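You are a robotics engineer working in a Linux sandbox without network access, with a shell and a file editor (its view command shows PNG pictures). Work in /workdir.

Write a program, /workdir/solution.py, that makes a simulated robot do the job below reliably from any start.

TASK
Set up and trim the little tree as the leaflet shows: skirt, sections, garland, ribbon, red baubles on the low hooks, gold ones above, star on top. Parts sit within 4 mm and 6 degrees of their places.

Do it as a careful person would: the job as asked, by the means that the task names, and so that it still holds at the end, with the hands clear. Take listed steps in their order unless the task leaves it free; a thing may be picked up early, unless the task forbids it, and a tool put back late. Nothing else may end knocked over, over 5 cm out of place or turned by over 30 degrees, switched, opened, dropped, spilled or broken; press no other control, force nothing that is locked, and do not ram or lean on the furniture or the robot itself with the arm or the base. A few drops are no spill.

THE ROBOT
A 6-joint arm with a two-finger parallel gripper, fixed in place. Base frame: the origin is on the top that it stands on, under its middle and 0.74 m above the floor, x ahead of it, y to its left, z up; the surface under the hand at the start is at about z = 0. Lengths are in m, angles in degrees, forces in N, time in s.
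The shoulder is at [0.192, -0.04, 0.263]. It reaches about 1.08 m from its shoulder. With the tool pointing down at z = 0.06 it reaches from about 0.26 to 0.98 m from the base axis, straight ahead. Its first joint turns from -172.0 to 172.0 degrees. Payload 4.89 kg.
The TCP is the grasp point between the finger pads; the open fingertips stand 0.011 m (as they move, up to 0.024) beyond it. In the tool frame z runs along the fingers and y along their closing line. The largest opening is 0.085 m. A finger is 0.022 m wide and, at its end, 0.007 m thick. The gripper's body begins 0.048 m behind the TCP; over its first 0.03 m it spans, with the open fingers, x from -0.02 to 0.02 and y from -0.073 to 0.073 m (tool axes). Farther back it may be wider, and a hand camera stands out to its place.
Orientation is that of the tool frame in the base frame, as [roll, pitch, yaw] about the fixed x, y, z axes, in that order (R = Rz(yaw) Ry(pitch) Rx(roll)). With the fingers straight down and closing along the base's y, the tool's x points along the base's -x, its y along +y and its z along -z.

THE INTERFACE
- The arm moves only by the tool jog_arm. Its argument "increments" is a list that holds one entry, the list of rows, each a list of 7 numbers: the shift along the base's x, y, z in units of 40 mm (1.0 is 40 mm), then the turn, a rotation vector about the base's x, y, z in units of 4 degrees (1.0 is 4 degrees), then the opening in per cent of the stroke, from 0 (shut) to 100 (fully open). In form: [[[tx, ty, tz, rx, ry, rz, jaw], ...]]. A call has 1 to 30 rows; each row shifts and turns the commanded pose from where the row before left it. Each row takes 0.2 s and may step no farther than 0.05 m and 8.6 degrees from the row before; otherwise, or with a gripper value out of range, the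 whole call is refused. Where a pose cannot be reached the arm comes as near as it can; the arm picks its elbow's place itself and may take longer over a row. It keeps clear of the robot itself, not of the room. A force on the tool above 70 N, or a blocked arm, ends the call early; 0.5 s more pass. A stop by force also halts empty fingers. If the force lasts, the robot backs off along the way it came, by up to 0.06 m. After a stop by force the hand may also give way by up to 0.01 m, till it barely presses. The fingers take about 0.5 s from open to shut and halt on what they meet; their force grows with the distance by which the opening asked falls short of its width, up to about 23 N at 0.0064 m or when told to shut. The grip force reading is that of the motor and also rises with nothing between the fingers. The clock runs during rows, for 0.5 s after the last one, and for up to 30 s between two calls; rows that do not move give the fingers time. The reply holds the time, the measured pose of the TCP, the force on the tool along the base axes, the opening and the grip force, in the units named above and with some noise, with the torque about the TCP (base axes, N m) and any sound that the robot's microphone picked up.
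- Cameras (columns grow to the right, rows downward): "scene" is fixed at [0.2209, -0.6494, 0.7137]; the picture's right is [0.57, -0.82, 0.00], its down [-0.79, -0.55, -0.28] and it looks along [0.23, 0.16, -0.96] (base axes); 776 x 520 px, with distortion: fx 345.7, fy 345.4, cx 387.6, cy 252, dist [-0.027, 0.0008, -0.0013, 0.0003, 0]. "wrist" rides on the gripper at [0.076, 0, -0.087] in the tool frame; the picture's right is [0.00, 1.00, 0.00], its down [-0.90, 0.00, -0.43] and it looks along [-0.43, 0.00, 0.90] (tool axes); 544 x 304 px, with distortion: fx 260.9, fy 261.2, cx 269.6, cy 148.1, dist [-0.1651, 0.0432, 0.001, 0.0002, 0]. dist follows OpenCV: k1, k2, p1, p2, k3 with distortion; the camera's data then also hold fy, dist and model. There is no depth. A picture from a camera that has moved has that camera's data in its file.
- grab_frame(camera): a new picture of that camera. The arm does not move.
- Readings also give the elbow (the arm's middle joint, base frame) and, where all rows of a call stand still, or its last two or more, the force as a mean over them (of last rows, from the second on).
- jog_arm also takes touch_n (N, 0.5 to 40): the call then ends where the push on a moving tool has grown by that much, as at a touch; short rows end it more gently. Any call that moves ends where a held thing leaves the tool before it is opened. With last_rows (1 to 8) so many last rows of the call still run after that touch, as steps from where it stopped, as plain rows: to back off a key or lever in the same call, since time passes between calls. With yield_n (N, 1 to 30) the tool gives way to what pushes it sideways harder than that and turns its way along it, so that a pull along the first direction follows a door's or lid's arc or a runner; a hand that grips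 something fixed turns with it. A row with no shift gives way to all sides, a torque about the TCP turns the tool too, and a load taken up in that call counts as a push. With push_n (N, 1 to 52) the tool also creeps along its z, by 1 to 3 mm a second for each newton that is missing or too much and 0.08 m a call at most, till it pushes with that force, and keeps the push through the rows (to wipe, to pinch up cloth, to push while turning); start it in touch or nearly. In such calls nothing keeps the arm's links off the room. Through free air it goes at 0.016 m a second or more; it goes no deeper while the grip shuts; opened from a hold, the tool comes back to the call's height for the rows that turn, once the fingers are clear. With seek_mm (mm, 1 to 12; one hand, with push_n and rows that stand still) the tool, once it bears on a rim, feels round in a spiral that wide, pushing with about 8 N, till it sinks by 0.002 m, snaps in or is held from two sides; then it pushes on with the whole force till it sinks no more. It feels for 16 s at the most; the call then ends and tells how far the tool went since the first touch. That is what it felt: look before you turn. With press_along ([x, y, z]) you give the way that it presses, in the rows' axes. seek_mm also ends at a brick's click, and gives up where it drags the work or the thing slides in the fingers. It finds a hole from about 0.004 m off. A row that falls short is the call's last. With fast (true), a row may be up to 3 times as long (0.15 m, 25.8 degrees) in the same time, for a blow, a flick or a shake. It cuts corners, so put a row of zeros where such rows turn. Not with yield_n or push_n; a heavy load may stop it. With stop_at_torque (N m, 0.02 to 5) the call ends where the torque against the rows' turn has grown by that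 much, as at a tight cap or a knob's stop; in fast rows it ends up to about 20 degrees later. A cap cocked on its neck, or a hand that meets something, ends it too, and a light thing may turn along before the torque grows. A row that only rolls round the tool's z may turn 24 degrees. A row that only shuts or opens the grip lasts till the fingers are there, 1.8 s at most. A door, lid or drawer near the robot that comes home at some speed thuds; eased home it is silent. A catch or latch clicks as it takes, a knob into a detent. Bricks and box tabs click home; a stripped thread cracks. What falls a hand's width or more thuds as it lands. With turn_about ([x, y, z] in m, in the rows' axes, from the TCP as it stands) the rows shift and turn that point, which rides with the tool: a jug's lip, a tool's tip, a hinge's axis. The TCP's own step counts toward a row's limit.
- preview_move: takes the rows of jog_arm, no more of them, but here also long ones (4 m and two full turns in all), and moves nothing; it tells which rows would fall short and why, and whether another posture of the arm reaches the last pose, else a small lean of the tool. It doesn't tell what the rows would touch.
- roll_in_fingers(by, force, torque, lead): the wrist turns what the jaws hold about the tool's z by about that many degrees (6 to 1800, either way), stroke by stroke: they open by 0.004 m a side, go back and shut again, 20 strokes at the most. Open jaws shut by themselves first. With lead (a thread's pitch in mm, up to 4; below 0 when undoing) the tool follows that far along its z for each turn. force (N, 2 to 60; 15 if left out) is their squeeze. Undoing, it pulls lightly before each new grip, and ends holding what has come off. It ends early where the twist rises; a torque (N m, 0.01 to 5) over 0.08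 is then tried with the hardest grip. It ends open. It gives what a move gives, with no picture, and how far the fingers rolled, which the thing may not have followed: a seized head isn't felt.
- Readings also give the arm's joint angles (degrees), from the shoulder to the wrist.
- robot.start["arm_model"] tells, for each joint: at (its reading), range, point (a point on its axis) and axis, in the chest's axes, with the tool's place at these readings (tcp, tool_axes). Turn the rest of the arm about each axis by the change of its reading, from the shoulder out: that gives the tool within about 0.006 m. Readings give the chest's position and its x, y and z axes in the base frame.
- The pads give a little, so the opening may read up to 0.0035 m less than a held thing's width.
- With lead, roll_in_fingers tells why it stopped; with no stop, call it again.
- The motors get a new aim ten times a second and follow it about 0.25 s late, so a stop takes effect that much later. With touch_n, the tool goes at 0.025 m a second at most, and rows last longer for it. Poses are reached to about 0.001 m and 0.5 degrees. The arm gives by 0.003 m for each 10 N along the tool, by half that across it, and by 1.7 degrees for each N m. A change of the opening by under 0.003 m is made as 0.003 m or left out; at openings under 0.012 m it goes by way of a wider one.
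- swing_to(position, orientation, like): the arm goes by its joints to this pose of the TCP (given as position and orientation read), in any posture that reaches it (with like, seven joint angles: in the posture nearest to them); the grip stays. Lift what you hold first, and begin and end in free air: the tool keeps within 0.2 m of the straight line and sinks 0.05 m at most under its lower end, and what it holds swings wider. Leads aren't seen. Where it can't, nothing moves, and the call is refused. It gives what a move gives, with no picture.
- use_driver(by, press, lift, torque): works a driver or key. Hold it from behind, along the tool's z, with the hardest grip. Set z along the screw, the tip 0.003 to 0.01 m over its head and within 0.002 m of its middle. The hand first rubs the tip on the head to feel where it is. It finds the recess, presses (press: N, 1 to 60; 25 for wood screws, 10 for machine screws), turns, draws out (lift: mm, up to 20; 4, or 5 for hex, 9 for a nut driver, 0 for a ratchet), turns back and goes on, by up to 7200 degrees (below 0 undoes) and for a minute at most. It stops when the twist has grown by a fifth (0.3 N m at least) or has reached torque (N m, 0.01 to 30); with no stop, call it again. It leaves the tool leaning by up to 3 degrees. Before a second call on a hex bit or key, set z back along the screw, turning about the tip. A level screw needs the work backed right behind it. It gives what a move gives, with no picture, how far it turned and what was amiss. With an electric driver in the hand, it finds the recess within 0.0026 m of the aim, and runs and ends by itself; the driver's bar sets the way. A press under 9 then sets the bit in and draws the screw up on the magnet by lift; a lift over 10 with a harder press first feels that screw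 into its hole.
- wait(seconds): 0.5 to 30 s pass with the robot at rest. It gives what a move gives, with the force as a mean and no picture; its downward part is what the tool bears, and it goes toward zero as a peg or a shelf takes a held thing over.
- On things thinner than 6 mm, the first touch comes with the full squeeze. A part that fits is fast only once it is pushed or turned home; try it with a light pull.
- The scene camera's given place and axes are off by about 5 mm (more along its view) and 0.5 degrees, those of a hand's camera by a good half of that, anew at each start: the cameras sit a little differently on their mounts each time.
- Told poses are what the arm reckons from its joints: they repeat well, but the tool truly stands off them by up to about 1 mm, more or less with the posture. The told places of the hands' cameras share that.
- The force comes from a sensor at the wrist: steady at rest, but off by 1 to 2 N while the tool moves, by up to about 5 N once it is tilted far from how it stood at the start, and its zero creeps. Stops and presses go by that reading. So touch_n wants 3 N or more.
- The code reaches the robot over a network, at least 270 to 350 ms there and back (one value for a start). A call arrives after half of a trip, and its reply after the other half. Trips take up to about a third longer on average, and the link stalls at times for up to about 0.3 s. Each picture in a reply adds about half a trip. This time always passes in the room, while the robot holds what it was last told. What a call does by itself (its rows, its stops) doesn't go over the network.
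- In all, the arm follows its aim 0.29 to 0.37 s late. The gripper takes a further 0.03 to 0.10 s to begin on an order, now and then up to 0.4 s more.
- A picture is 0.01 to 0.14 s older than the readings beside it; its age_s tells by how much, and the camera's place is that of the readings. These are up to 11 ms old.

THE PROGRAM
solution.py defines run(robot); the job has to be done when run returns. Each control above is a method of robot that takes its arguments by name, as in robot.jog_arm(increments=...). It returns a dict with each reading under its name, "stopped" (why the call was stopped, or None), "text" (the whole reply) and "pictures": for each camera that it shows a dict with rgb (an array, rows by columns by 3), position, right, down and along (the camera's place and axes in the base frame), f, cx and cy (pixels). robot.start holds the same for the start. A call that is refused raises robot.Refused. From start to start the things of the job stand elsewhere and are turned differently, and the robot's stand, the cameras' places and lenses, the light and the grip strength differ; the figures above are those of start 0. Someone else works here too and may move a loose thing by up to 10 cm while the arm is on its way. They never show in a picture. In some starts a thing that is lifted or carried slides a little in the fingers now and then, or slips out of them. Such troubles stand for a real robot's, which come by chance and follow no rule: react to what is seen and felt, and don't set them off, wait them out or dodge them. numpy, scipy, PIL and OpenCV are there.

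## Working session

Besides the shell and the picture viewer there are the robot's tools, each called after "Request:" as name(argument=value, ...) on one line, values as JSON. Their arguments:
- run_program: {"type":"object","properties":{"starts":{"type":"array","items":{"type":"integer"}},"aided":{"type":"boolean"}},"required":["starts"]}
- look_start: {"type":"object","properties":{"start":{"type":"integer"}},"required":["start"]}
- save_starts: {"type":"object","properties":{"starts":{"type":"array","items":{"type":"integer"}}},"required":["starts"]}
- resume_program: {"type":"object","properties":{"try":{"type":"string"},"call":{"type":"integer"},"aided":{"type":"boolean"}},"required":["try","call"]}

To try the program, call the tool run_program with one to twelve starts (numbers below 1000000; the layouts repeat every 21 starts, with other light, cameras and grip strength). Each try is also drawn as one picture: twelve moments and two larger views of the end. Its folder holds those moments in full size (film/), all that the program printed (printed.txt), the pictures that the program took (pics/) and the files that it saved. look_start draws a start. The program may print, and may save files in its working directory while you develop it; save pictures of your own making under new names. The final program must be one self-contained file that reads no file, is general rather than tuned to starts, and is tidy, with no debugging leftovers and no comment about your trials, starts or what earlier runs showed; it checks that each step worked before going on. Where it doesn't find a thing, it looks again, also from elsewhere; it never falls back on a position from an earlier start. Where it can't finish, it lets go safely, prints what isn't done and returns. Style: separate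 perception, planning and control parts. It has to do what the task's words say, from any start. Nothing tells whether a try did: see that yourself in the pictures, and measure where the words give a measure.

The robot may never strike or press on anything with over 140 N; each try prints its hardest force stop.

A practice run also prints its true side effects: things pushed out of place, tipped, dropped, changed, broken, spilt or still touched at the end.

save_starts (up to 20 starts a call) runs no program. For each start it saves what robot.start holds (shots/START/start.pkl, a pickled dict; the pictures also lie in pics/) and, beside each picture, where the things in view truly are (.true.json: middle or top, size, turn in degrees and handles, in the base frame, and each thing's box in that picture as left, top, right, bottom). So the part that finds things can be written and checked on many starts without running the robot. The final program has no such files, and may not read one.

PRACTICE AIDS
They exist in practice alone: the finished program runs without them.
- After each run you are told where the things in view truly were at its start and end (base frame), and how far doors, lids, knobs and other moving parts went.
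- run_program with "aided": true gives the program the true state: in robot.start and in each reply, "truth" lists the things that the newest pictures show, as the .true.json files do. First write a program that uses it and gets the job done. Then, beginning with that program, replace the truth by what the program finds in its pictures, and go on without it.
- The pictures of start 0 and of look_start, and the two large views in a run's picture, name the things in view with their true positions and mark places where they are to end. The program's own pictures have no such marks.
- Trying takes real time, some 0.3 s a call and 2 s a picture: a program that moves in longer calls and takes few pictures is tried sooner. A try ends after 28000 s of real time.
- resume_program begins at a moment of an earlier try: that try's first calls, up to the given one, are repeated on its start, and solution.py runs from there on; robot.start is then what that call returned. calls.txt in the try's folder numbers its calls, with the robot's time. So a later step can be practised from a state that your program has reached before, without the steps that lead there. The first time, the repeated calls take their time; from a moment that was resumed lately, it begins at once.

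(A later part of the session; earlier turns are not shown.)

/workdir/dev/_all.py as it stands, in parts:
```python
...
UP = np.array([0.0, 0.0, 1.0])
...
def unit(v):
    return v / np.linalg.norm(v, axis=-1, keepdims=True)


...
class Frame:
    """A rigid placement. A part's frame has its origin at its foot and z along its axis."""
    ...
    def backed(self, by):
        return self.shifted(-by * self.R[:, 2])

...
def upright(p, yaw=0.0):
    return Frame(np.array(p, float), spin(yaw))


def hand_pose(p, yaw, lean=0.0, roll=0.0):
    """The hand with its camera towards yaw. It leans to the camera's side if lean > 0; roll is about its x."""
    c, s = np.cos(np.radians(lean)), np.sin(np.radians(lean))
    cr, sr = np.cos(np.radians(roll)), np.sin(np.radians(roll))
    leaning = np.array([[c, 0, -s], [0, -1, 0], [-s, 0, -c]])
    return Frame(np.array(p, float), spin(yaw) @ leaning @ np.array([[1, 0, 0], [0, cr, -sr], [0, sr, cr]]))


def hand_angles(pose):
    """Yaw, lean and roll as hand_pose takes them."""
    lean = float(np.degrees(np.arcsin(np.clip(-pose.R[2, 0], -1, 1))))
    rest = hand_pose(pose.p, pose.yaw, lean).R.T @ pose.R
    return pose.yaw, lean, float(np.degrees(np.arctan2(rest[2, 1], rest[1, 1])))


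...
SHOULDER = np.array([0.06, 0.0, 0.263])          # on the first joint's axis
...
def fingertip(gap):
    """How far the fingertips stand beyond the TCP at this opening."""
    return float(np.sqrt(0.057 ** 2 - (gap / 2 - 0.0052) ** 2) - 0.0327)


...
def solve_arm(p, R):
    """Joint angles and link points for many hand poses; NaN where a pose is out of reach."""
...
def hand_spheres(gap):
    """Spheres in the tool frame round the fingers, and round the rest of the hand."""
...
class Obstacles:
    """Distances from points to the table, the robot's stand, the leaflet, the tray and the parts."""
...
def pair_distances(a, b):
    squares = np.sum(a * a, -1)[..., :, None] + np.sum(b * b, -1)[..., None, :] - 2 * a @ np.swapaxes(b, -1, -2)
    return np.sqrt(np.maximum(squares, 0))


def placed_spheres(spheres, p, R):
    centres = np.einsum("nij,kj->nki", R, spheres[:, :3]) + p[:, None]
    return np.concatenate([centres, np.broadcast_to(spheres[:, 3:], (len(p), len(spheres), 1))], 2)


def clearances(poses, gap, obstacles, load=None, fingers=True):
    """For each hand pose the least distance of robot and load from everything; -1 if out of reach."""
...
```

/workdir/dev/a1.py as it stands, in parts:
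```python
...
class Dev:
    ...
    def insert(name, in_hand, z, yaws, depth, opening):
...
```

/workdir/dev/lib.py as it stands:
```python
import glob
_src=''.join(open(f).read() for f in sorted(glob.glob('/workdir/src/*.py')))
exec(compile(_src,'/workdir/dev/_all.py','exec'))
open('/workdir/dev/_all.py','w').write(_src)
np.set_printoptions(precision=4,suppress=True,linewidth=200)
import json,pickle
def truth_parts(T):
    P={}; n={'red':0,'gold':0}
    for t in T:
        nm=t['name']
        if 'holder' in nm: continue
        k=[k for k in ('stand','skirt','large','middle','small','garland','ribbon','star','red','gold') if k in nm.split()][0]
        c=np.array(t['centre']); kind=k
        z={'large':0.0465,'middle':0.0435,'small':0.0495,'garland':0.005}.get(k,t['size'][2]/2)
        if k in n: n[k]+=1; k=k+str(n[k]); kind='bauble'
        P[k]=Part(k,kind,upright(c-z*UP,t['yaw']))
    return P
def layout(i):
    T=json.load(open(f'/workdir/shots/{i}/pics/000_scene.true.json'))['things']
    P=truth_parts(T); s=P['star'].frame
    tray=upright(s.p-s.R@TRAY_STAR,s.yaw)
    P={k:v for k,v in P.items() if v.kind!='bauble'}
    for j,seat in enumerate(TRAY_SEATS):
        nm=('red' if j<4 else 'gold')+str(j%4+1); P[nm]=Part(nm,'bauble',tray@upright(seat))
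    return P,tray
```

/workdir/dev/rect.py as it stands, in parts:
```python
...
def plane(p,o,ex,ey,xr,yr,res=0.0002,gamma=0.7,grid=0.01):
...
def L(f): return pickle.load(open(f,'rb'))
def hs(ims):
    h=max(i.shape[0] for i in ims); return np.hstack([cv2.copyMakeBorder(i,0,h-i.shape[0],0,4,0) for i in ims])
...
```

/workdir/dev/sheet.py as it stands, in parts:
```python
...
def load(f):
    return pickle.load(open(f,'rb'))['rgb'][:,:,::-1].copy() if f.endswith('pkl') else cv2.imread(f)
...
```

```bash
cd /workdir && cat > dev/t_prev.py <<'E'
exec(open('/workdir/dev/lib.py').read())
S=pickle.load(open('runs/008_start1/prev.pkl','rb'))
def seg(a,b,n=15): return a[:,None]+(b-a)[:,None]*np.linspace(0,1,n)[None,:,None]
def feats(p,R):
    q,(wrist,link,side,elbow)=solve_arm(p,R); z=R[:,:,2]
    knee=wrist-0.1*link; S0=np.broadcast_to(SHOULDER,p.shape)
    fore=unit(knee-0.127*side-elbow)
    caps={'base':(seg(S0-0.1*UP,S0+0.02*UP),0.06),'sh':(seg(S0+0.038*side,S0+0.158*side),0.06),'up':(seg(S0+0.138*side,S0+0.138*side+(elbow-S0)*0.4/0.425),0.05),
      'fore':(seg(elbow+0.007*side+0.01*fore,elbow+0.007*side+0.39*fore),0.038),
      'w1':(seg(knee-0.147*side,knee-0.007*side),0.04),'w2':(seg(knee-0.02*link,knee+0.1*link),0.04),'w2b':(seg(wrist-0.02*z,wrist+0.06*z),0.04)}
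    tips,body=hand_spheres(0.036); H=placed_spheres(np.vstack([tips,body]),p,R)
    out={}
    for a in ('w1','w2','w2b'):
        for b in ('base','sh','up'):
            out[a+'-'+b]=pair_distances(caps[a][0],caps[b][0]).min((1,2))-caps[a][1]-caps[b][1]
    for b in ('base','sh','up','fore','w1'):
        out['hand-'+b]=(pair_distances(H[...,:3],caps[b][0])-H[...,3:]).min((1,2))-caps[b][1]
    ob=Obstacles([]); 
    def plate(X):
        d=np.abs(X-[0.015,-0.04,0.083])-[0.135,0.17,0.017]; return np.linalg.norm(np.maximum(d,0),axis=-1)+np.minimum(d.max(-1),0)
    out['hand-plate']=(plate(H[...,:3])-H[...,3]).min(1)
    for a in ('w1','w2','w2b'): out[a+'-plate']=plate(caps[a][0]).min(1)-0.04
    return q,out
p=np.array([s[0] for s in S]); R=np.array([s[1] for s in S]); ok=np.array(['every' in s[3] for s in S])
q,F=feats(p,R)
for k,v in F.items():
    print(k,'min ok',np.sort(v[ok])[:5].round(3))
thr={k:np.sort(v[ok])[0] for k,v in F.items()}
M=np.array([F[k]-thr[k] for k in F]); names=list(F)
un=(~ok)&(M.min(0)>=0)
print('unexplained',un.sum(),'of',(~ok).sum())
for k in F: print(k,((~ok)&(F[k]<thr[k])).sum(), 'only', ((~ok)&(F[k]<thr[k])&((M<0).sum(0)==1)).sum())
for i in np.where(un)[0]:
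    j=np.argsort([F[k][i] for k in F])[:3]
    print(p[i].round(3),np.round(hand_angles(Frame(p[i],R[i]))),q[i].round(),[(names[a],round(F[names[a]][i],3)) for a in j],S[i][3][17:110])
g=hand_pose([0.2216,-0.2795,0.0772],178,33); G=[g.backed(-t) for t in (0,0.006,0.02,0.05)]
q,F=feats(np.array([f.p for f in G]),np.array([f.R for f in G])); print(q); print({k:v.round(3) for k,v in F.items()})
E
python3 dev/t_prev.py
```

```text
w1-base min ok [0.046 0.049 0.052 0.052 0.053]
w1-sh min ok [0.046 0.052 0.053 0.053 0.055]
w1-up min ok [0.045 0.051 0.052 0.052 0.054]
w2-base min ok [0.085 0.086 0.089 0.089 0.089]
w2-sh min ok [0.027 0.033 0.034 0.035 0.038]
w2-up min ok [0.025 0.031 0.031 0.034 0.036]
w2b-base min ok [0.153 0.156 0.157 0.157 0.157]
w2b-sh min ok [0.126 0.136 0.14  0.14  0.142]
w2b-up min ok [0.089 0.1   0.102 0.105 0.105]
hand-base min ok [0.088 0.09  0.092 0.093 0.093]
hand-sh min ok [0.052 0.068 0.075 0.084 0.092]
hand-up min ok [0.063 0.078 0.082 0.087 0.093]
hand-fore min ok [0.01  0.013 0.013 0.013 0.018]
hand-w1 min ok [-0.001  0.     0.     0.005  0.007]
hand-plate min ok [-0.004  0.008  0.009  0.018  0.02 ]
w1-plate min ok [0.031 0.035 0.037 0.051 0.056]
w2-plate min ok [0.055 0.061 0.068 0.077 0.08 ]
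w2b-plate min ok [0.065 0.072 0.09  0.09  0.091]
unexplained 47 of 118
w1-base 59 only 0
w1-sh 47 only 0
w1-up 47 only 0
w2-base 55 only 0
w2-sh 41 only 0
w2-up 46 only 0
w2b-base 42 only 2
w2b-sh 45 only 0
w2b-up 23 only 0
hand-base 16 only 1
hand-sh 8 only 0
hand-up 25 only 0
hand-fore 4 only 0
hand-w1 0 only 0
hand-plate 0 only 0
w1-plate 17 only 4
w2-plate 16 only 0
w2b-plate 14 only 1
[ 0.233 -0.293  0.026] [  6. -45.  -0.] [-115.   29.  153.  155.   53.   50.] [('hand-w1', np.float64(0.02)), ('hand-plate', np.float64(0.024)), ('hand-fore', np.float64(0.068))]  row 7, 8, 9, 10, 11, 12 (row 7: the arm would meet the robot's body; short by 0.032 m and 2.
[ 0.152 -0.221  0.026] [ 45. -60.   0.] [-120.   33.  137.  111.   77.    8.] [('hand-plate', np.float64(0.001)), ('hand-w1', np.float64(0.02)), ('hand-fore', np.float64(0.077))]  row 8, 9, 10, 11, 12 (row 8: the arm would meet the robot's body; short by 0.01 m and 0.0 de
[ 0.21  -0.367  0.039] [  0. -30.  -0.] [-107.   24.  145.  160.   61.   71.] [('hand-w1', np.float64(0.02)), ('hand-fore', np.float64(0.07)), ('hand-plate', np.float64(0.087))]  row 7, 8, 9, 10, 11, 12 (row 7: the arm would meet the robot's body; short by 0.003 m and 2.
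[ 0.205 -0.219  0.026] [ 70. -30.   0.] [-95.  19. 147. 137.  83.  13.] [('hand-plate', np.float64(0.001)), ('hand-w1', np.float64(0.02)), ('hand-fore', np.float64(0.079))]  row 11, 12 (row 11: the arm would meet the robot's body; short by 0.008 m and 0.0 degrees; n
[ 0.172 -0.154  0.06 ] [154. -45.   0.] [-63.  18. 145. 124. 115. -28.] [('hand-plate', np.float64(0.002)), ('hand-w1', np.float64(0.02)), ('hand-fore', np.float64(0.061))]  row 11, 12 (row 11: the arm would meet the robot's body; short by 0.018 m and 0.0 degrees; a
[ 0.115 -0.288  0.051] [-155.   20.   -0.] [-118.   11.  152.  147.   78. -144.] [('hand-w1', np.float64(0.02)), ('hand-plate', np.float64(0.025)), ('w2-up', np.float64(0.076))]  row 8, 9, 10, 11, 12 (row 8: the arm would meet the robot's body; short by 0.006 m and 3.0 d
[ 0.16  -0.305  0.05 ] [171.  20.   0.] [-114.   14.  158.  166.   71. -106.] [('hand-w1', np.float64(0.02)), ('hand-plate', np.float64(0.026)), ('w2-up', np.float64(0.04))]  row 9, 10, 11, 12 (row 9: the arm would meet the robot's body; short by 0.024 m and 0.0 degr
[ 0.202 -0.348  0.033] [163.  33.  -0.] [-113.   29.  155.  180.   57.  -97.] [('hand-w1', np.float64(0.02)), ('w2-up', np.float64(0.059)), ('w2-sh', np.float64(0.061))]  row 8, 9, 10, 11, 12 (row 8: the arm would meet the robot's body; short by 0.032 m and 2.0 d
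[ 0.222 -0.323  0.046] [  5. -60.  -0.] [-121.   30.  145.  130.   45.   35.] [('hand-w1', np.float64(0.02)), ('hand-plate', np.float64(0.046)), ('hand-fore', np.float64(0.066))]  row 6, 7, 8, 9, 10, 11, 12 (row 6: the arm would meet the robot's body; short by 0.005 m and
[ 0.16  -0.229  0.055] [158. -30.   0.] [-75.  15. 148. 144. 113. -49.] [('hand-plate', np.float64(0.011)), ('hand-w1', np.float64(0.02)), ('hand-fore', np.float64(0.059))]  row 11, 12 (row 11: the arm would meet the robot's body; short by 0.016 m and 0.0 degrees; a
[ 0.088 -0.335  0.052] [  6. -45.  -0.] [-133.   22.  141.  126.   62.   32.] [('hand-w1', np.float64(0.02)), ('hand-plate', np.float64(0.058)), ('hand-fore', np.float64(0.071))]  row 7, 8, 9, 10, 11, 12 (row 7: the arm would meet the robot's body; short by 0.045 m and 19
[ 0.092 -0.295  0.027] [ 15. -45.   0.] [-133.   25.  143.  128.   68.   24.] [('hand-w1', np.float64(0.02)), ('hand-plate', np.float64(0.028)), ('hand-fore', np.float64(0.073))]  row 6, 7, 8, 9, 10, 11, 12 (row 6: the arm would meet the robot's body; short by 0.021 m and
[ 0.123 -0.194  0.03 ] [111. -45.  -0.] [-92.  25. 141. 123. 106. -16.] [('hand-plate', np.float64(0.003)), ('hand-w1', np.float64(0.02)), ('hand-fore', np.float64(0.076))]  row 10, 11, 12 (row 10: the arm would meet the robot's body; short by 0.011 m and 0.0 degree
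[ 0.101 -0.396  0.033] [ 30. -45.  -0.] [-118.   32.  122.  114.   68.   24.] [('hand-w1', np.float64(0.02)), ('hand-fore', np.float64(0.074)), ('hand-plate', np.float64(0.147))]  row 7, 8, 9, 10, 11, 12 (row 7: the arm would meet the robot's body; short by 0.006 m and 2.
[ 0.274 -0.264  0.045] [ 20. -60.   0.] [-111.   30.  146.  127.   49.   30.] [('hand-w1', np.float64(0.02)), ('hand-plate', np.float64(0.033)), ('hand-fore', np.float64(0.067))]  row 8, 9, 10, 11, 12 (row 8: the arm would meet the robot's body; short by 0.024 m and 0.0 d
[ 0.236 -0.247  0.046] [57. 33.  0.] [-57.  37. 158. 210. 120.  62.] [('hand-w1', np.float64(0.02)), ('w2-sh', np.float64(0.041)), ('w2-up', np.float64(0.044))]  row 11, 12 (row 11: the arm would meet the robot's body; short by 0.015 m and 0.0 degrees; a
[ 0.102 -0.342  0.053] [-131.   33.   -0.] [-113.   22.  131.  121.   81. -165.] [('hand-w1', np.float64(0.02)), ('hand-fore', np.float64(0.078)), ('hand-plate', np.float64(0.104))]  row 6, 7, 8, 9, 10, 11, 12 (row 6: the arm would meet the robot's body; short by 0.004 m and
[ 0.085 -0.315  0.032] [-39.  -0.   0.] [-110.   19.  154.  173.   90.  108.] [('hand-w1', np.float64(0.02)), ('hand-plate', np.float64(0.046)), ('w2-up', np.float64(0.064))]  row 8, 9, 10, 11, 12 (row 8: the arm would meet the robot's body; short by 0.022 m and 0.0 d
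[ 0.116 -0.368  0.031] [148.  20.  -0.] [-117.   25.  153.  180.   70.  -84.] [('hand-w1', np.float64(0.02)), ('hand-fore', np.float64(0.071)), ('w2-up', np.float64(0.072))]  row 7, 8, 9, 10, 11, 12 (row 7: the arm would meet the robot's body; short by 0.019 m and 5.
[ 0.139 -0.313  0.047] [ 43. -60.   0.] [-116.   34.  123.   99.   72.   11.] [('hand-w1', np.float64(0.02)), ('hand-plate', np.float64(0.072)), ('hand-fore', np.float64(0.075))]  row 6, 7, 8, 9, 10, 11, 12 (row 6: the arm would meet the robot's body; short by 0.01 m and 
[ 0.153 -0.396  0.057] [-152.   33.   -0.] [-110.   24.  130.  127.   69. -143.] [('hand-w1', np.float64(0.02)), ('hand-fore', np.float64(0.074)), ('hand-plate', np.float64(0.14))]  row 7, 8, 9, 10, 11, 12 (row 7: the arm would meet the robot's body; short by 0.007 m and 5.
[ 0.154 -0.2    0.038] [-171.  -60.    0.] [-52.  34. 145. 139. 139. -42.] [('hand-w1', np.float64(0.004)), ('hand-plate', np.float64(0.008)), ('hand-fore', np.float64(0.012))]  row 11, 12 (row 11: the arm would meet the robot's body; short by 0.032 m and 0.0 degrees; a
[ 0.121 -0.308  0.046] [-143.   20.   -0.] [-113.   15.  146.  143.   80. -151.] [('hand-w1', np.float64(0.02)), ('hand-plate', np.float64(0.055)), ('hand-fore', np.float64(0.078))]  row 9, 10, 11, 12 (row 9: the arm would meet the robot's body; short by 0.008 m and 0.0 degr
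[ 0.101 -0.381  0.046] [  1. -30.   0.] [-122.   21.  141.  145.   65.   53.] [('hand-w1', np.float64(0.02)), ('hand-fore', np.float64(0.072)), ('hand-plate', np.float64(0.1))]  row 6, 7, 8, 9, 10, 11, 12 (row 6: the arm would meet the robot's body; short by 0.003 m and
[ 0.091 -0.266  0.027] [ 63. -45.   0.] [-115.   28.  133.  116.   89.    1.] [('hand-w1', np.float64(0.02)), ('hand-plate', np.float64(0.044)), ('hand-fore', np.float64(0.079))]  row 10, 11, 12 (row 10: the arm would meet the robot's body; short by 0.01 m and 0.0 degrees
[ 0.252 -0.368  0.06 ] [  8. -60.  -0.] [-112.   30.  137.  127.   41.   41.] [('hand-w1', np.float64(0.02)), ('hand-fore', np.float64(0.065)), ('hand-plate', np.float64(0.098))]  row 7, 8, 9, 10, 11, 12 (row 7: the arm would meet the robot's body; short by 0.004 m and 4.
[ 0.2   -0.378  0.051] [160.  33.   0.] [-111.   26.  151.  177.   57.  -91.] [('hand-w1', np.float64(0.02)), ('hand-fore', np.float64(0.069)), ('w2-up', np.float64(0.081))]  row 8, 9, 10, 11, 12 (row 8: the arm would meet the robot's body; short by 0.019 m and 4.0 d
[ 0.173 -0.228  0.04 ] [118. -45.  -0.] [-81.  26. 132. 115. 103. -14.] [('hand-w1', np.float64(0.02)), ('hand-plate', np.float64(0.028)), ('hand-fore', np.float64(0.077))]  row 10, 11, 12 (row 10: the arm would meet the robot's body; short by 0.006 m and 0.0 degree
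[ 0.206 -0.271  0.028] [-157.   33.    0.] [-110.   21.  151.  148.   67. -138.] [('hand-plate', np.float64(0.01)), ('hand-w1', np.float64(0.02)), ('hand-fore', np.float64(0.073))]  row 9, 10, 11, 12 (row 9: the arm would meet the robot's body; short by 0.015 m and 0.0 degr
[ 0.15  -0.222  0.031] [-43.  20.   0.] [-87.  17. 153. 155. 104. 138.] [('hand-plate', np.float64(0.01)), ('hand-w1', np.float64(0.02)), ('w2-up', np.float64(0.066))]  row 11, 12 (row 11: the arm would meet the robot's body; short by 0.031 m and 0.0 degrees; a
[ 0.166 -0.415  0.049] [-50. -30.   0.] [-109.   32.  152.  200.   64.  124.] [('hand-w1', np.float64(0.02)), ('hand-fore', np.float64(0.06)), ('w2-up', np.float64(0.083))]  row 8, 9, 10, 11, 12 (row 8: the arm would meet the robot's body; short by 0.017 m and 13.0 
[ 0.096 -0.304  0.058] [-167.   20.   -0.] [-122.   10.  151.  147.   76. -137.] [('hand-w1', np.float64(0.02)), ('hand-plate', np.float64(0.035)), ('hand-fore', np.float64(0.076))]  row 7, 8, 9, 10, 11, 12 (row 7: the arm would meet the robot's body; short by 0.028 m and 13
[ 0.116 -0.197  0.028] [116. -60.  -0.] [-88.  34. 131. 108. 111. -13.] [('hand-plate', np.float64(0.009)), ('hand-w1', np.float64(0.02)), ('hand-fore', np.float64(0.074))]  row 10, 11, 12 (row 10: the arm would meet the robot's body; short by 0.01 m and 0.0 degrees
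[ 0.121 -0.356  0.047] [155.  33.   0.] [-127.   23.  156.  171.   58. -104.] [('hand-w1', np.float64(0.02)), ('w2-up', np.float64(0.053)), ('w2-sh', np.float64(0.056))]  row 7, 8, 9, 10, 11, 12 (row 7: the arm would meet the robot's body; short by 0.036 m and 13
[ 0.095 -0.411  0.035] [118.  33.  -0.] [-122.   41.  155.  214.   62.  -56.] [('hand-w1', np.float64(0.02)), ('hand-fore', np.float64(0.051)), ('w2-plate', np.float64(0.061))]  row 7, 8, 11, 12 (row 7: the arm would meet the robot's body; short by 0.03 m and 5.0 degree
[ 0.212 -0.32   0.047] [ -7. -45.  -0.] [-120.   26.  156.  160.   49.   59.] [('hand-w1', np.float64(0.02)), ('hand-plate', np.float64(0.033)), ('w2-up', np.float64(0.051))]  row 6, 7, 8, 9, 10, 11, 12 (row 6: the arm would meet the robot's body; short by 0.003 m and
[ 0.18  -0.192  0.051] [-50.  20.  -0.] [-82.   9. 154. 146. 100. 150.] [('hand-plate', np.float64(-0.0)), ('hand-w1', np.float64(0.02)), ('w2-up', np.float64(0.063))]  row 11, 12 (row 11: the arm would meet the robot's body; short by 0.015 m and 0.0 degrees; n
[ 0.086 -0.322  0.036] [59. -0.  0.] [-110.   19.  153.  172.   90.   11.] [('hand-w1', np.float64(0.02)), ('hand-plate', np.float64(0.033)), ('w2-up', np.float64(0.071))]  row 8, 9, 10 (row 8: the arm would meet the robot's body; short by 0.026 m and 0.0 degrees; 
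[ 0.15  -0.41   0.051] [-14. -30.  -0.] [-115.   23.  143.  161.   61.   77.] [('hand-w1', np.float64(0.02)), ('hand-fore', np.float64(0.07)), ('hand-plate', np.float64(0.121))]  row 7, 8, 9, 10, 11, 12 (row 7: the arm would meet the robot's body; short by 0.022 m and 12
[ 0.158 -0.232  0.038] [ 86. -60.  -0.] [-97.  35. 125. 100.  92.  -1.] [('hand-w1', np.float64(0.02)), ('hand-plate', np.float64(0.024)), ('hand-fore', np.float64(0.08))]  row 10, 11, 12 (row 10: the arm would meet the robot's body; short by 0.007 m and 0.0 degree
[ 0.168 -0.162  0.042] [-160.  -45.    0.] [-49.  28. 158. 166. 131. -61.] [('hand-plate', np.float64(0.009)), ('hand-w1', np.float64(0.02)), ('hand-fore', np.float64(0.033))]  row 11, 12 (row 11: the arm would meet the robot's body; short by 0.024 m and 0.0 degrees; a
[ 0.132 -0.211  0.027] [-69.  33.   0.] [-92.  20. 146. 135. 103. 160.] [('hand-plate', np.float64(0.007)), ('hand-w1', np.float64(0.02)), ('hand-fore', np.float64(0.077))]  row 11, 12 (row 11: the arm would meet the robot's body; short by 0.047 m and 0.0 degrees; n
[ 0.201 -0.415  0.052] [-29. -30.  -0.] [-106.   28.  147.  182.   61.  105.] [('hand-w1', np.float64(0.02)), ('hand-fore', np.float64(0.068)), ('w2-up', np.float64(0.106))]  row 9, 10, 11, 12 (row 9: the arm would meet the robot's body; short by 0.03 m and 1.0 degre
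[ 0.083 -0.376  0.03 ] [ -6. -60.  -0.] [-137.   35.  135.  121.   49.   30.] [('hand-w1', np.float64(0.02)), ('hand-fore', np.float64(0.067)), ('hand-plate', np.float64(0.086))]  row 6, 7, 8, 9, 10, 11, 12 (row 6: the arm would meet the robot's body; short by 0.014 m and
[ 0.176 -0.407  0.034] [-20. -30.  -0.] [-111.   29.  146.  174.   60.   88.] [('hand-w1', np.float64(0.02)), ('hand-fore', np.float64(0.07)), ('w1-plate', np.float64(0.105))]  row 7, 8, 9, 10, 11, 12 (row 7: the arm would meet the robot's body; short by 0.022 m and 15
[ 0.169 -0.229  0.027] [176. -30.   0.] [-70.  24. 151. 162. 117. -63.] [('hand-plate', np.float64(0.018)), ('hand-w1', np.float64(0.02)), ('hand-fore', np.float64(0.056))]  row 11, 12 (row 11: the arm would meet the robot's body; short by 0.046 m and 0.0 degrees; a
[ 0.103 -0.362  0.026] [-142.   33.   -0.] [-115.   27.  131.  128.   76. -157.] [('hand-w1', np.float64(0.02)), ('hand-fore', np.float64(0.076)), ('hand-plate', np.float64(0.116))]  row 6, 7, 8, 9, 10, 11, 12 (row 6: the arm would meet the robot's body; short by 0.009 m and
[[-112.7831    7.4923  159.382   153.8981   59.3895 -114.3484]
 [-112.0585    9.6833  159.5333  156.6599   59.2294 -113.5266]
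 [-110.3619   14.8996  159.7363  163.0742   58.8748 -111.592 ]
 [-106.7107   26.0992  159.4419  176.1768   58.2115 -107.3827]]
{'w1-base': array([0.046, 0.046, 0.046, 0.049]), 'w1-sh': array([0.05 , 0.049, 0.047, 0.049]), 'w1-up': array([0.048, 0.048, 0.046, 0.048]), 'w2-base': array([0.085, 0.084, 0.084, 0.086]), 'w2-sh': array([0.033, 0.031, 0.029, 0.03 ]), 'w2-up': array([0.028, 0.027, 0.026, 0.029]), 'w2b-base': array([0.176, 0.176, 0.177, 0.179]), 'w2b-sh': array([0.133, 0.134, 0.139, 0.149]), 'w2b-up': array([0.144, 0.146, 0.145, 0.139]), 'hand-base': array([0.176, 0.176, 0.176, 0.179]), 'hand-sh': array([0.127, 0.131, 0.139, 0.149]), 'hand-up': array([0.142, 0.146, 0.145, 0.137]), 'hand-fore': array([0.07 , 0.07 , 0.069, 0.069]), 'hand-w1': array([0.02, 0.02, 0.02, 0.02]), 'hand-plate': array([0.039, 0.039, 0.038, 0.045]), 'w1-plate': array([0.163, 0.157, 0.143, 0.114]), 'w2-plate': array([0.151, 0.145, 0.134, 0.107]), 'w2b-plate': array([0.106, 0.101, 0.091, 0.071])}
```

```bash
cd /workdir && ls runs/007_start1/*.pkl | xargs -n1 basename | tr '\n' ' '; cd runs/007_start1; python3 ../../dev/sheet.py p001* p002* p003* p005* p006* p007* p008* p010* p011* p012* p013* p015* -c 3 -s 1.1 -o ../../view/a.png
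```

```text
p001_skirt_pre.pkl p002_skirt_held.pkl p003_skirt_over.pkl p004_skirt_overs.pkl p005_skirt_done.pkl p006_large_pre.pkl p007_large_held.pkl p008_large_over.pkl p009_large_overs.pkl p010_large_done.pkl p011_garland_pre.pkl p012_garland_held.pkl p013_garland_over.pkl p014_garland_low.pkl p015_garland_done.pkl p016_middle_pre.pkl p017_middle_held.pkl p018_middle_over.pkl p019_middle_overs.pkl p020_middle_done.pkl p021_ribbon_pre.pkl p022_ribbon_held.pkl p023_ribbon_over.pkl p024_ribbon_low.pkl p025_ribbon_done.pkl p026_small_pre.pkl p027_small_held.pkl p028_small_over.pkl p029_small_overs.pkl p030_small_done.pkl p031_red1_pre.pkl p032_red1_held.pkl p033_red1_over.pkl p034_red1_thread.pkl p035_red1_done.pkl p036_red2_pre.pkl p037_red2_held.pkl 
```

View /workdir/view/a.png

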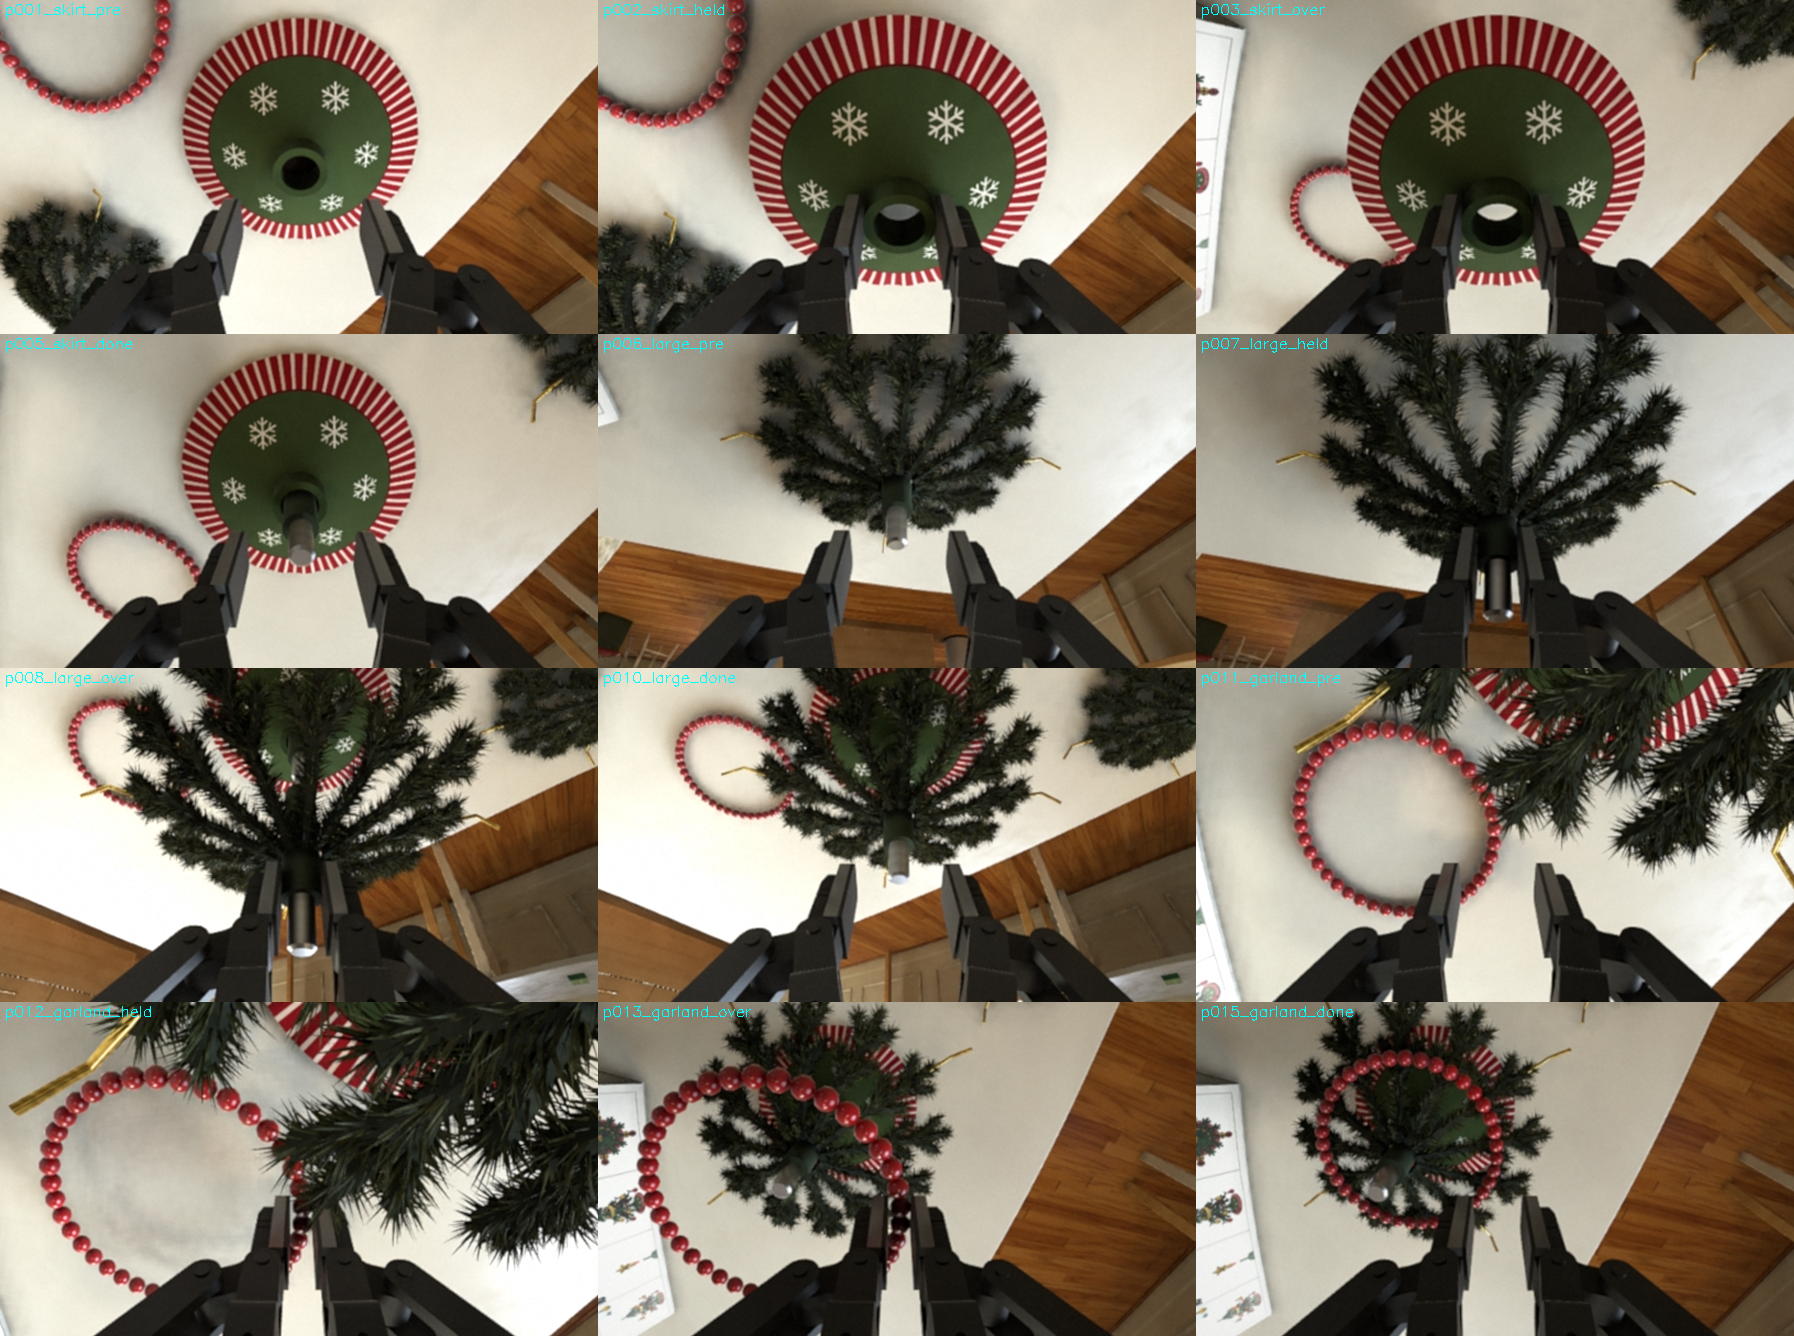

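```bash
cd /workdir/runs/007_start1; python3 ../../dev/sheet.py p016* p017* p018* p021* p022* p024* p025* p026* p027* p031* p032* p033* p034* p035* p036* -c 3 -s 1.1 -o ../../view/a.png
```

```text
(no output)
```

View /workdir/view/a.png

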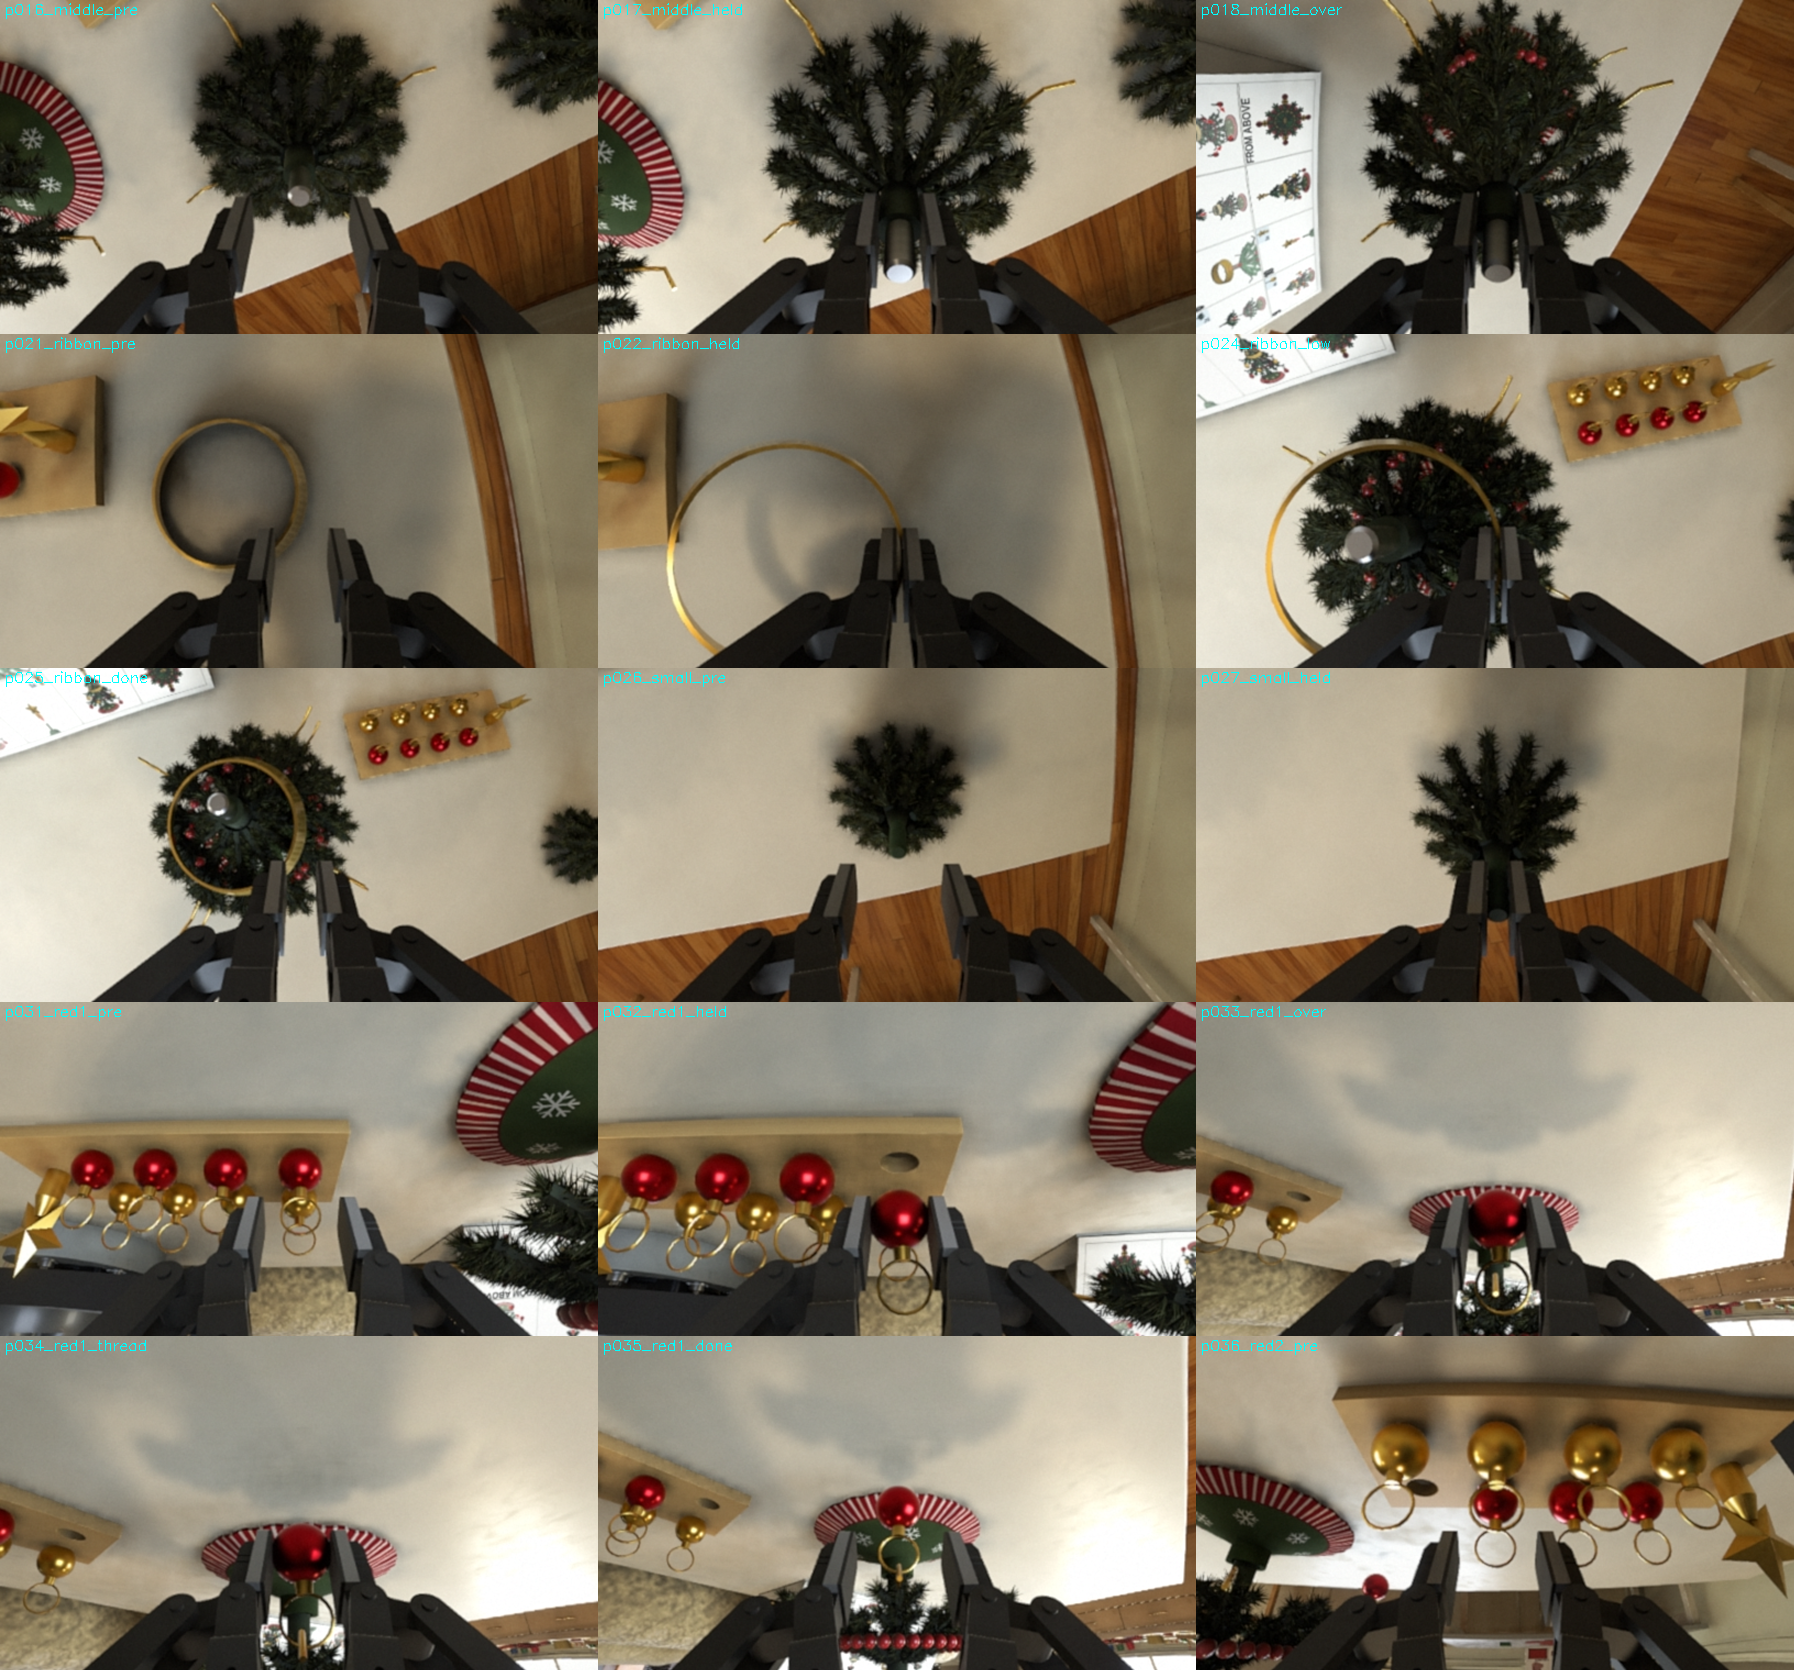

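```bash
cd /workdir; python3 dev/sheet.py $(for i in $(seq 0 19); do echo shots/$i/pics/000_wrist.png; done) -c 4 -s 0.8 -o view/a.png
```

```text
(no output)
```

View /workdir/view/a.png

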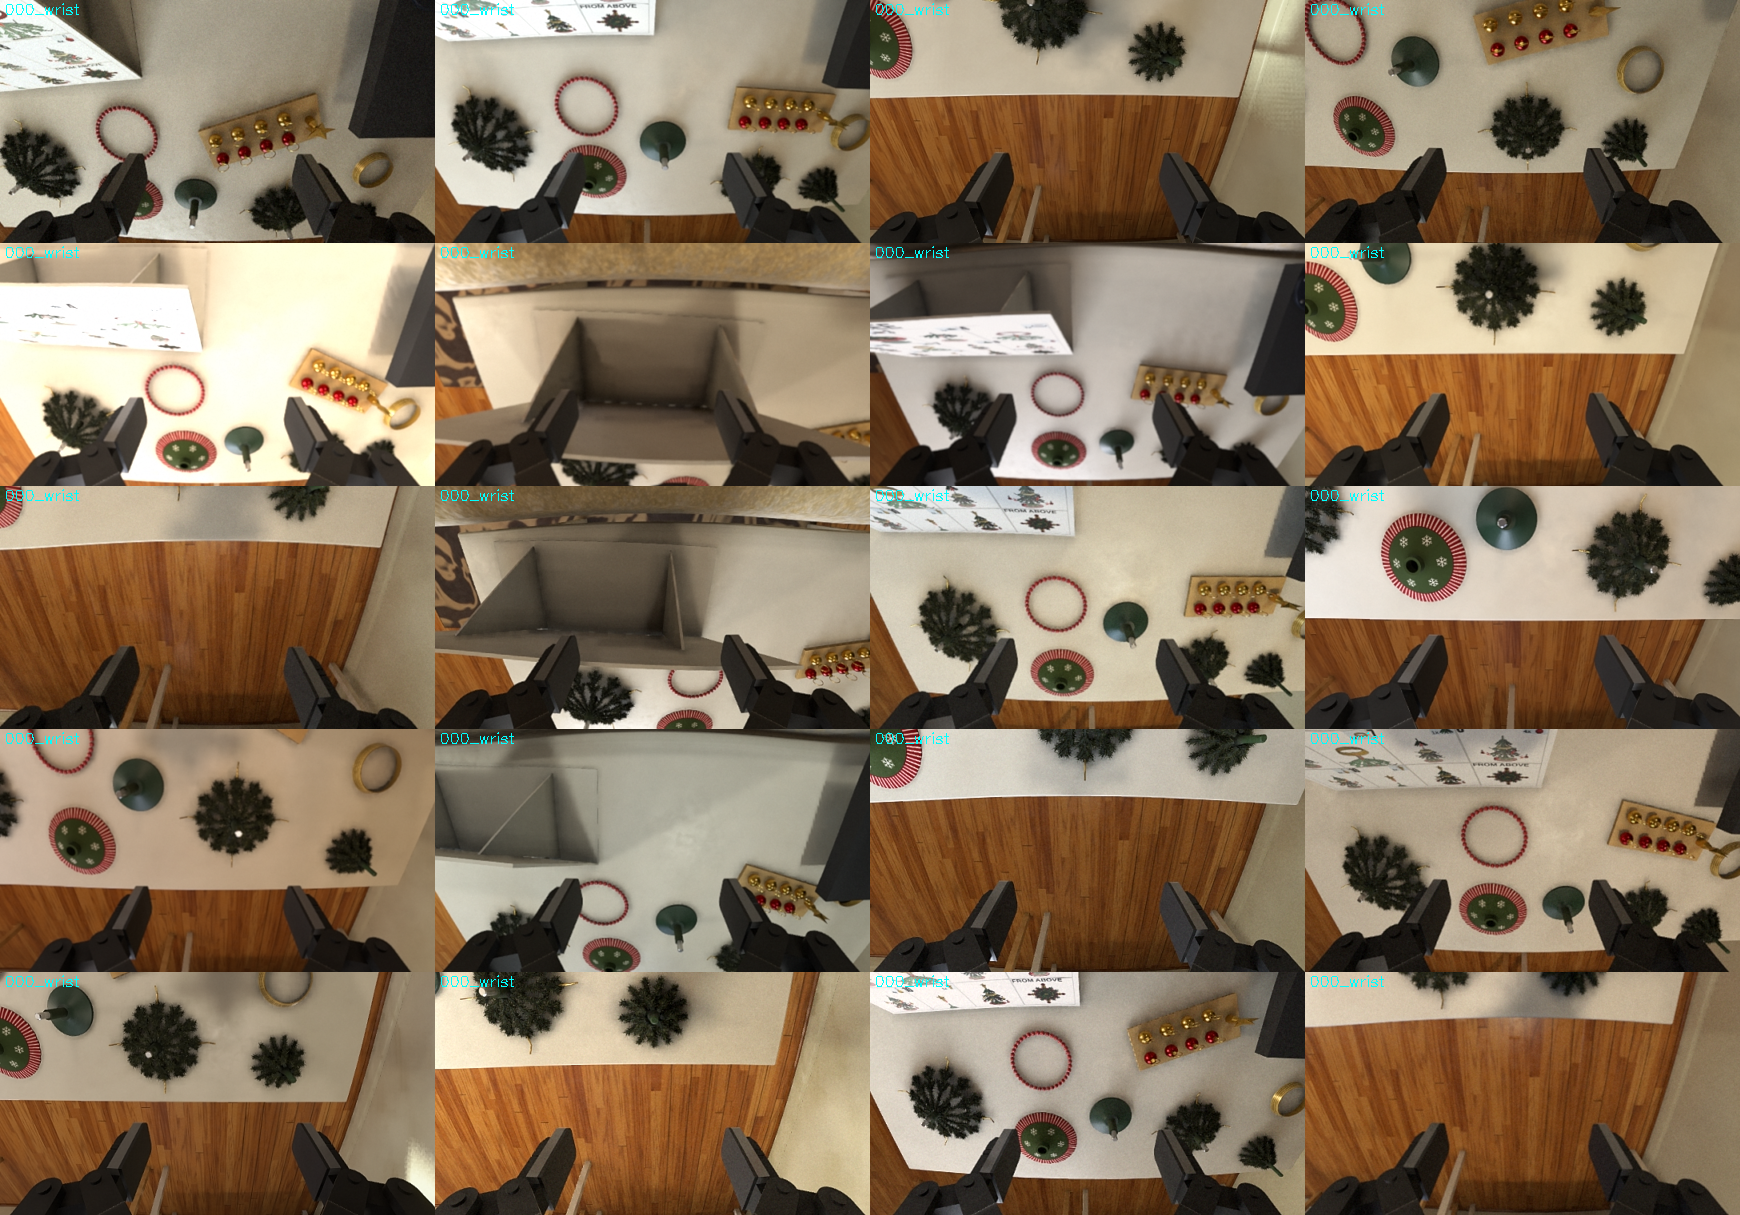

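```bash
cd /workdir; cat > dev/t.py <<'E'
exec(open('/workdir/dev/lib.py').read())
import sys; sys.path.insert(0,'dev')
from rect import *
ims=[]
for f in ['p031_red1_pre','p032_red1_held']:
    p=L(f'runs/007_start1/{f}.pkl'); R=Rotation.from_euler('xyz',p['ori'],degrees=True).as_matrix(); o=np.array(p['tcp'])
    print(p['gap'],fingertip(p['gap']))
    ims.append(plane(p,o+0.011*R[:,0],R[:,1],R[:,2],(-0.06,0.06),(-0.06,0.04),res=0.00015,gamma=0.45))
cv2.imwrite('view/a.png',hs(ims))
import time
P,tray=layout(1); ob=Obstacles(P.values(),tray,upright([0.1,-0.8,0]))
F=[hand_pose([0.3,-0.4,0.2],y,20) for y in np.linspace(0,100,500)]
t=time.time(); clearances(F,0.04,ob); print((time.time()-t)/500)
for i in range(20):
    T=json.load(open(f'shots/{i}/pics/000_scene.true.json'))['things']
    print(i,[(t['centre'][2]) for t in T if 'stand' in t['name']],end=' ')
E
python3 dev/t.py
```

```text
0.0347 0.022990012569580193
0.0281 0.023608769299284106
0.00017246627807617187
0 [0.047] 1 [0.047] 2 [0.047] 3 [0.047] 4 [0.047] 5 [0.047] 6 [0.047] 7 [0.047] 8 [0.047] 9 [0.047] 10 [0.047] 11 [0.047] 12 [0.047] 13 [0.047] 14 [0.047] 15 [0.047] 16 [0.047] 17 [0.047] 18 [0.047] 19 [0.047] 
```

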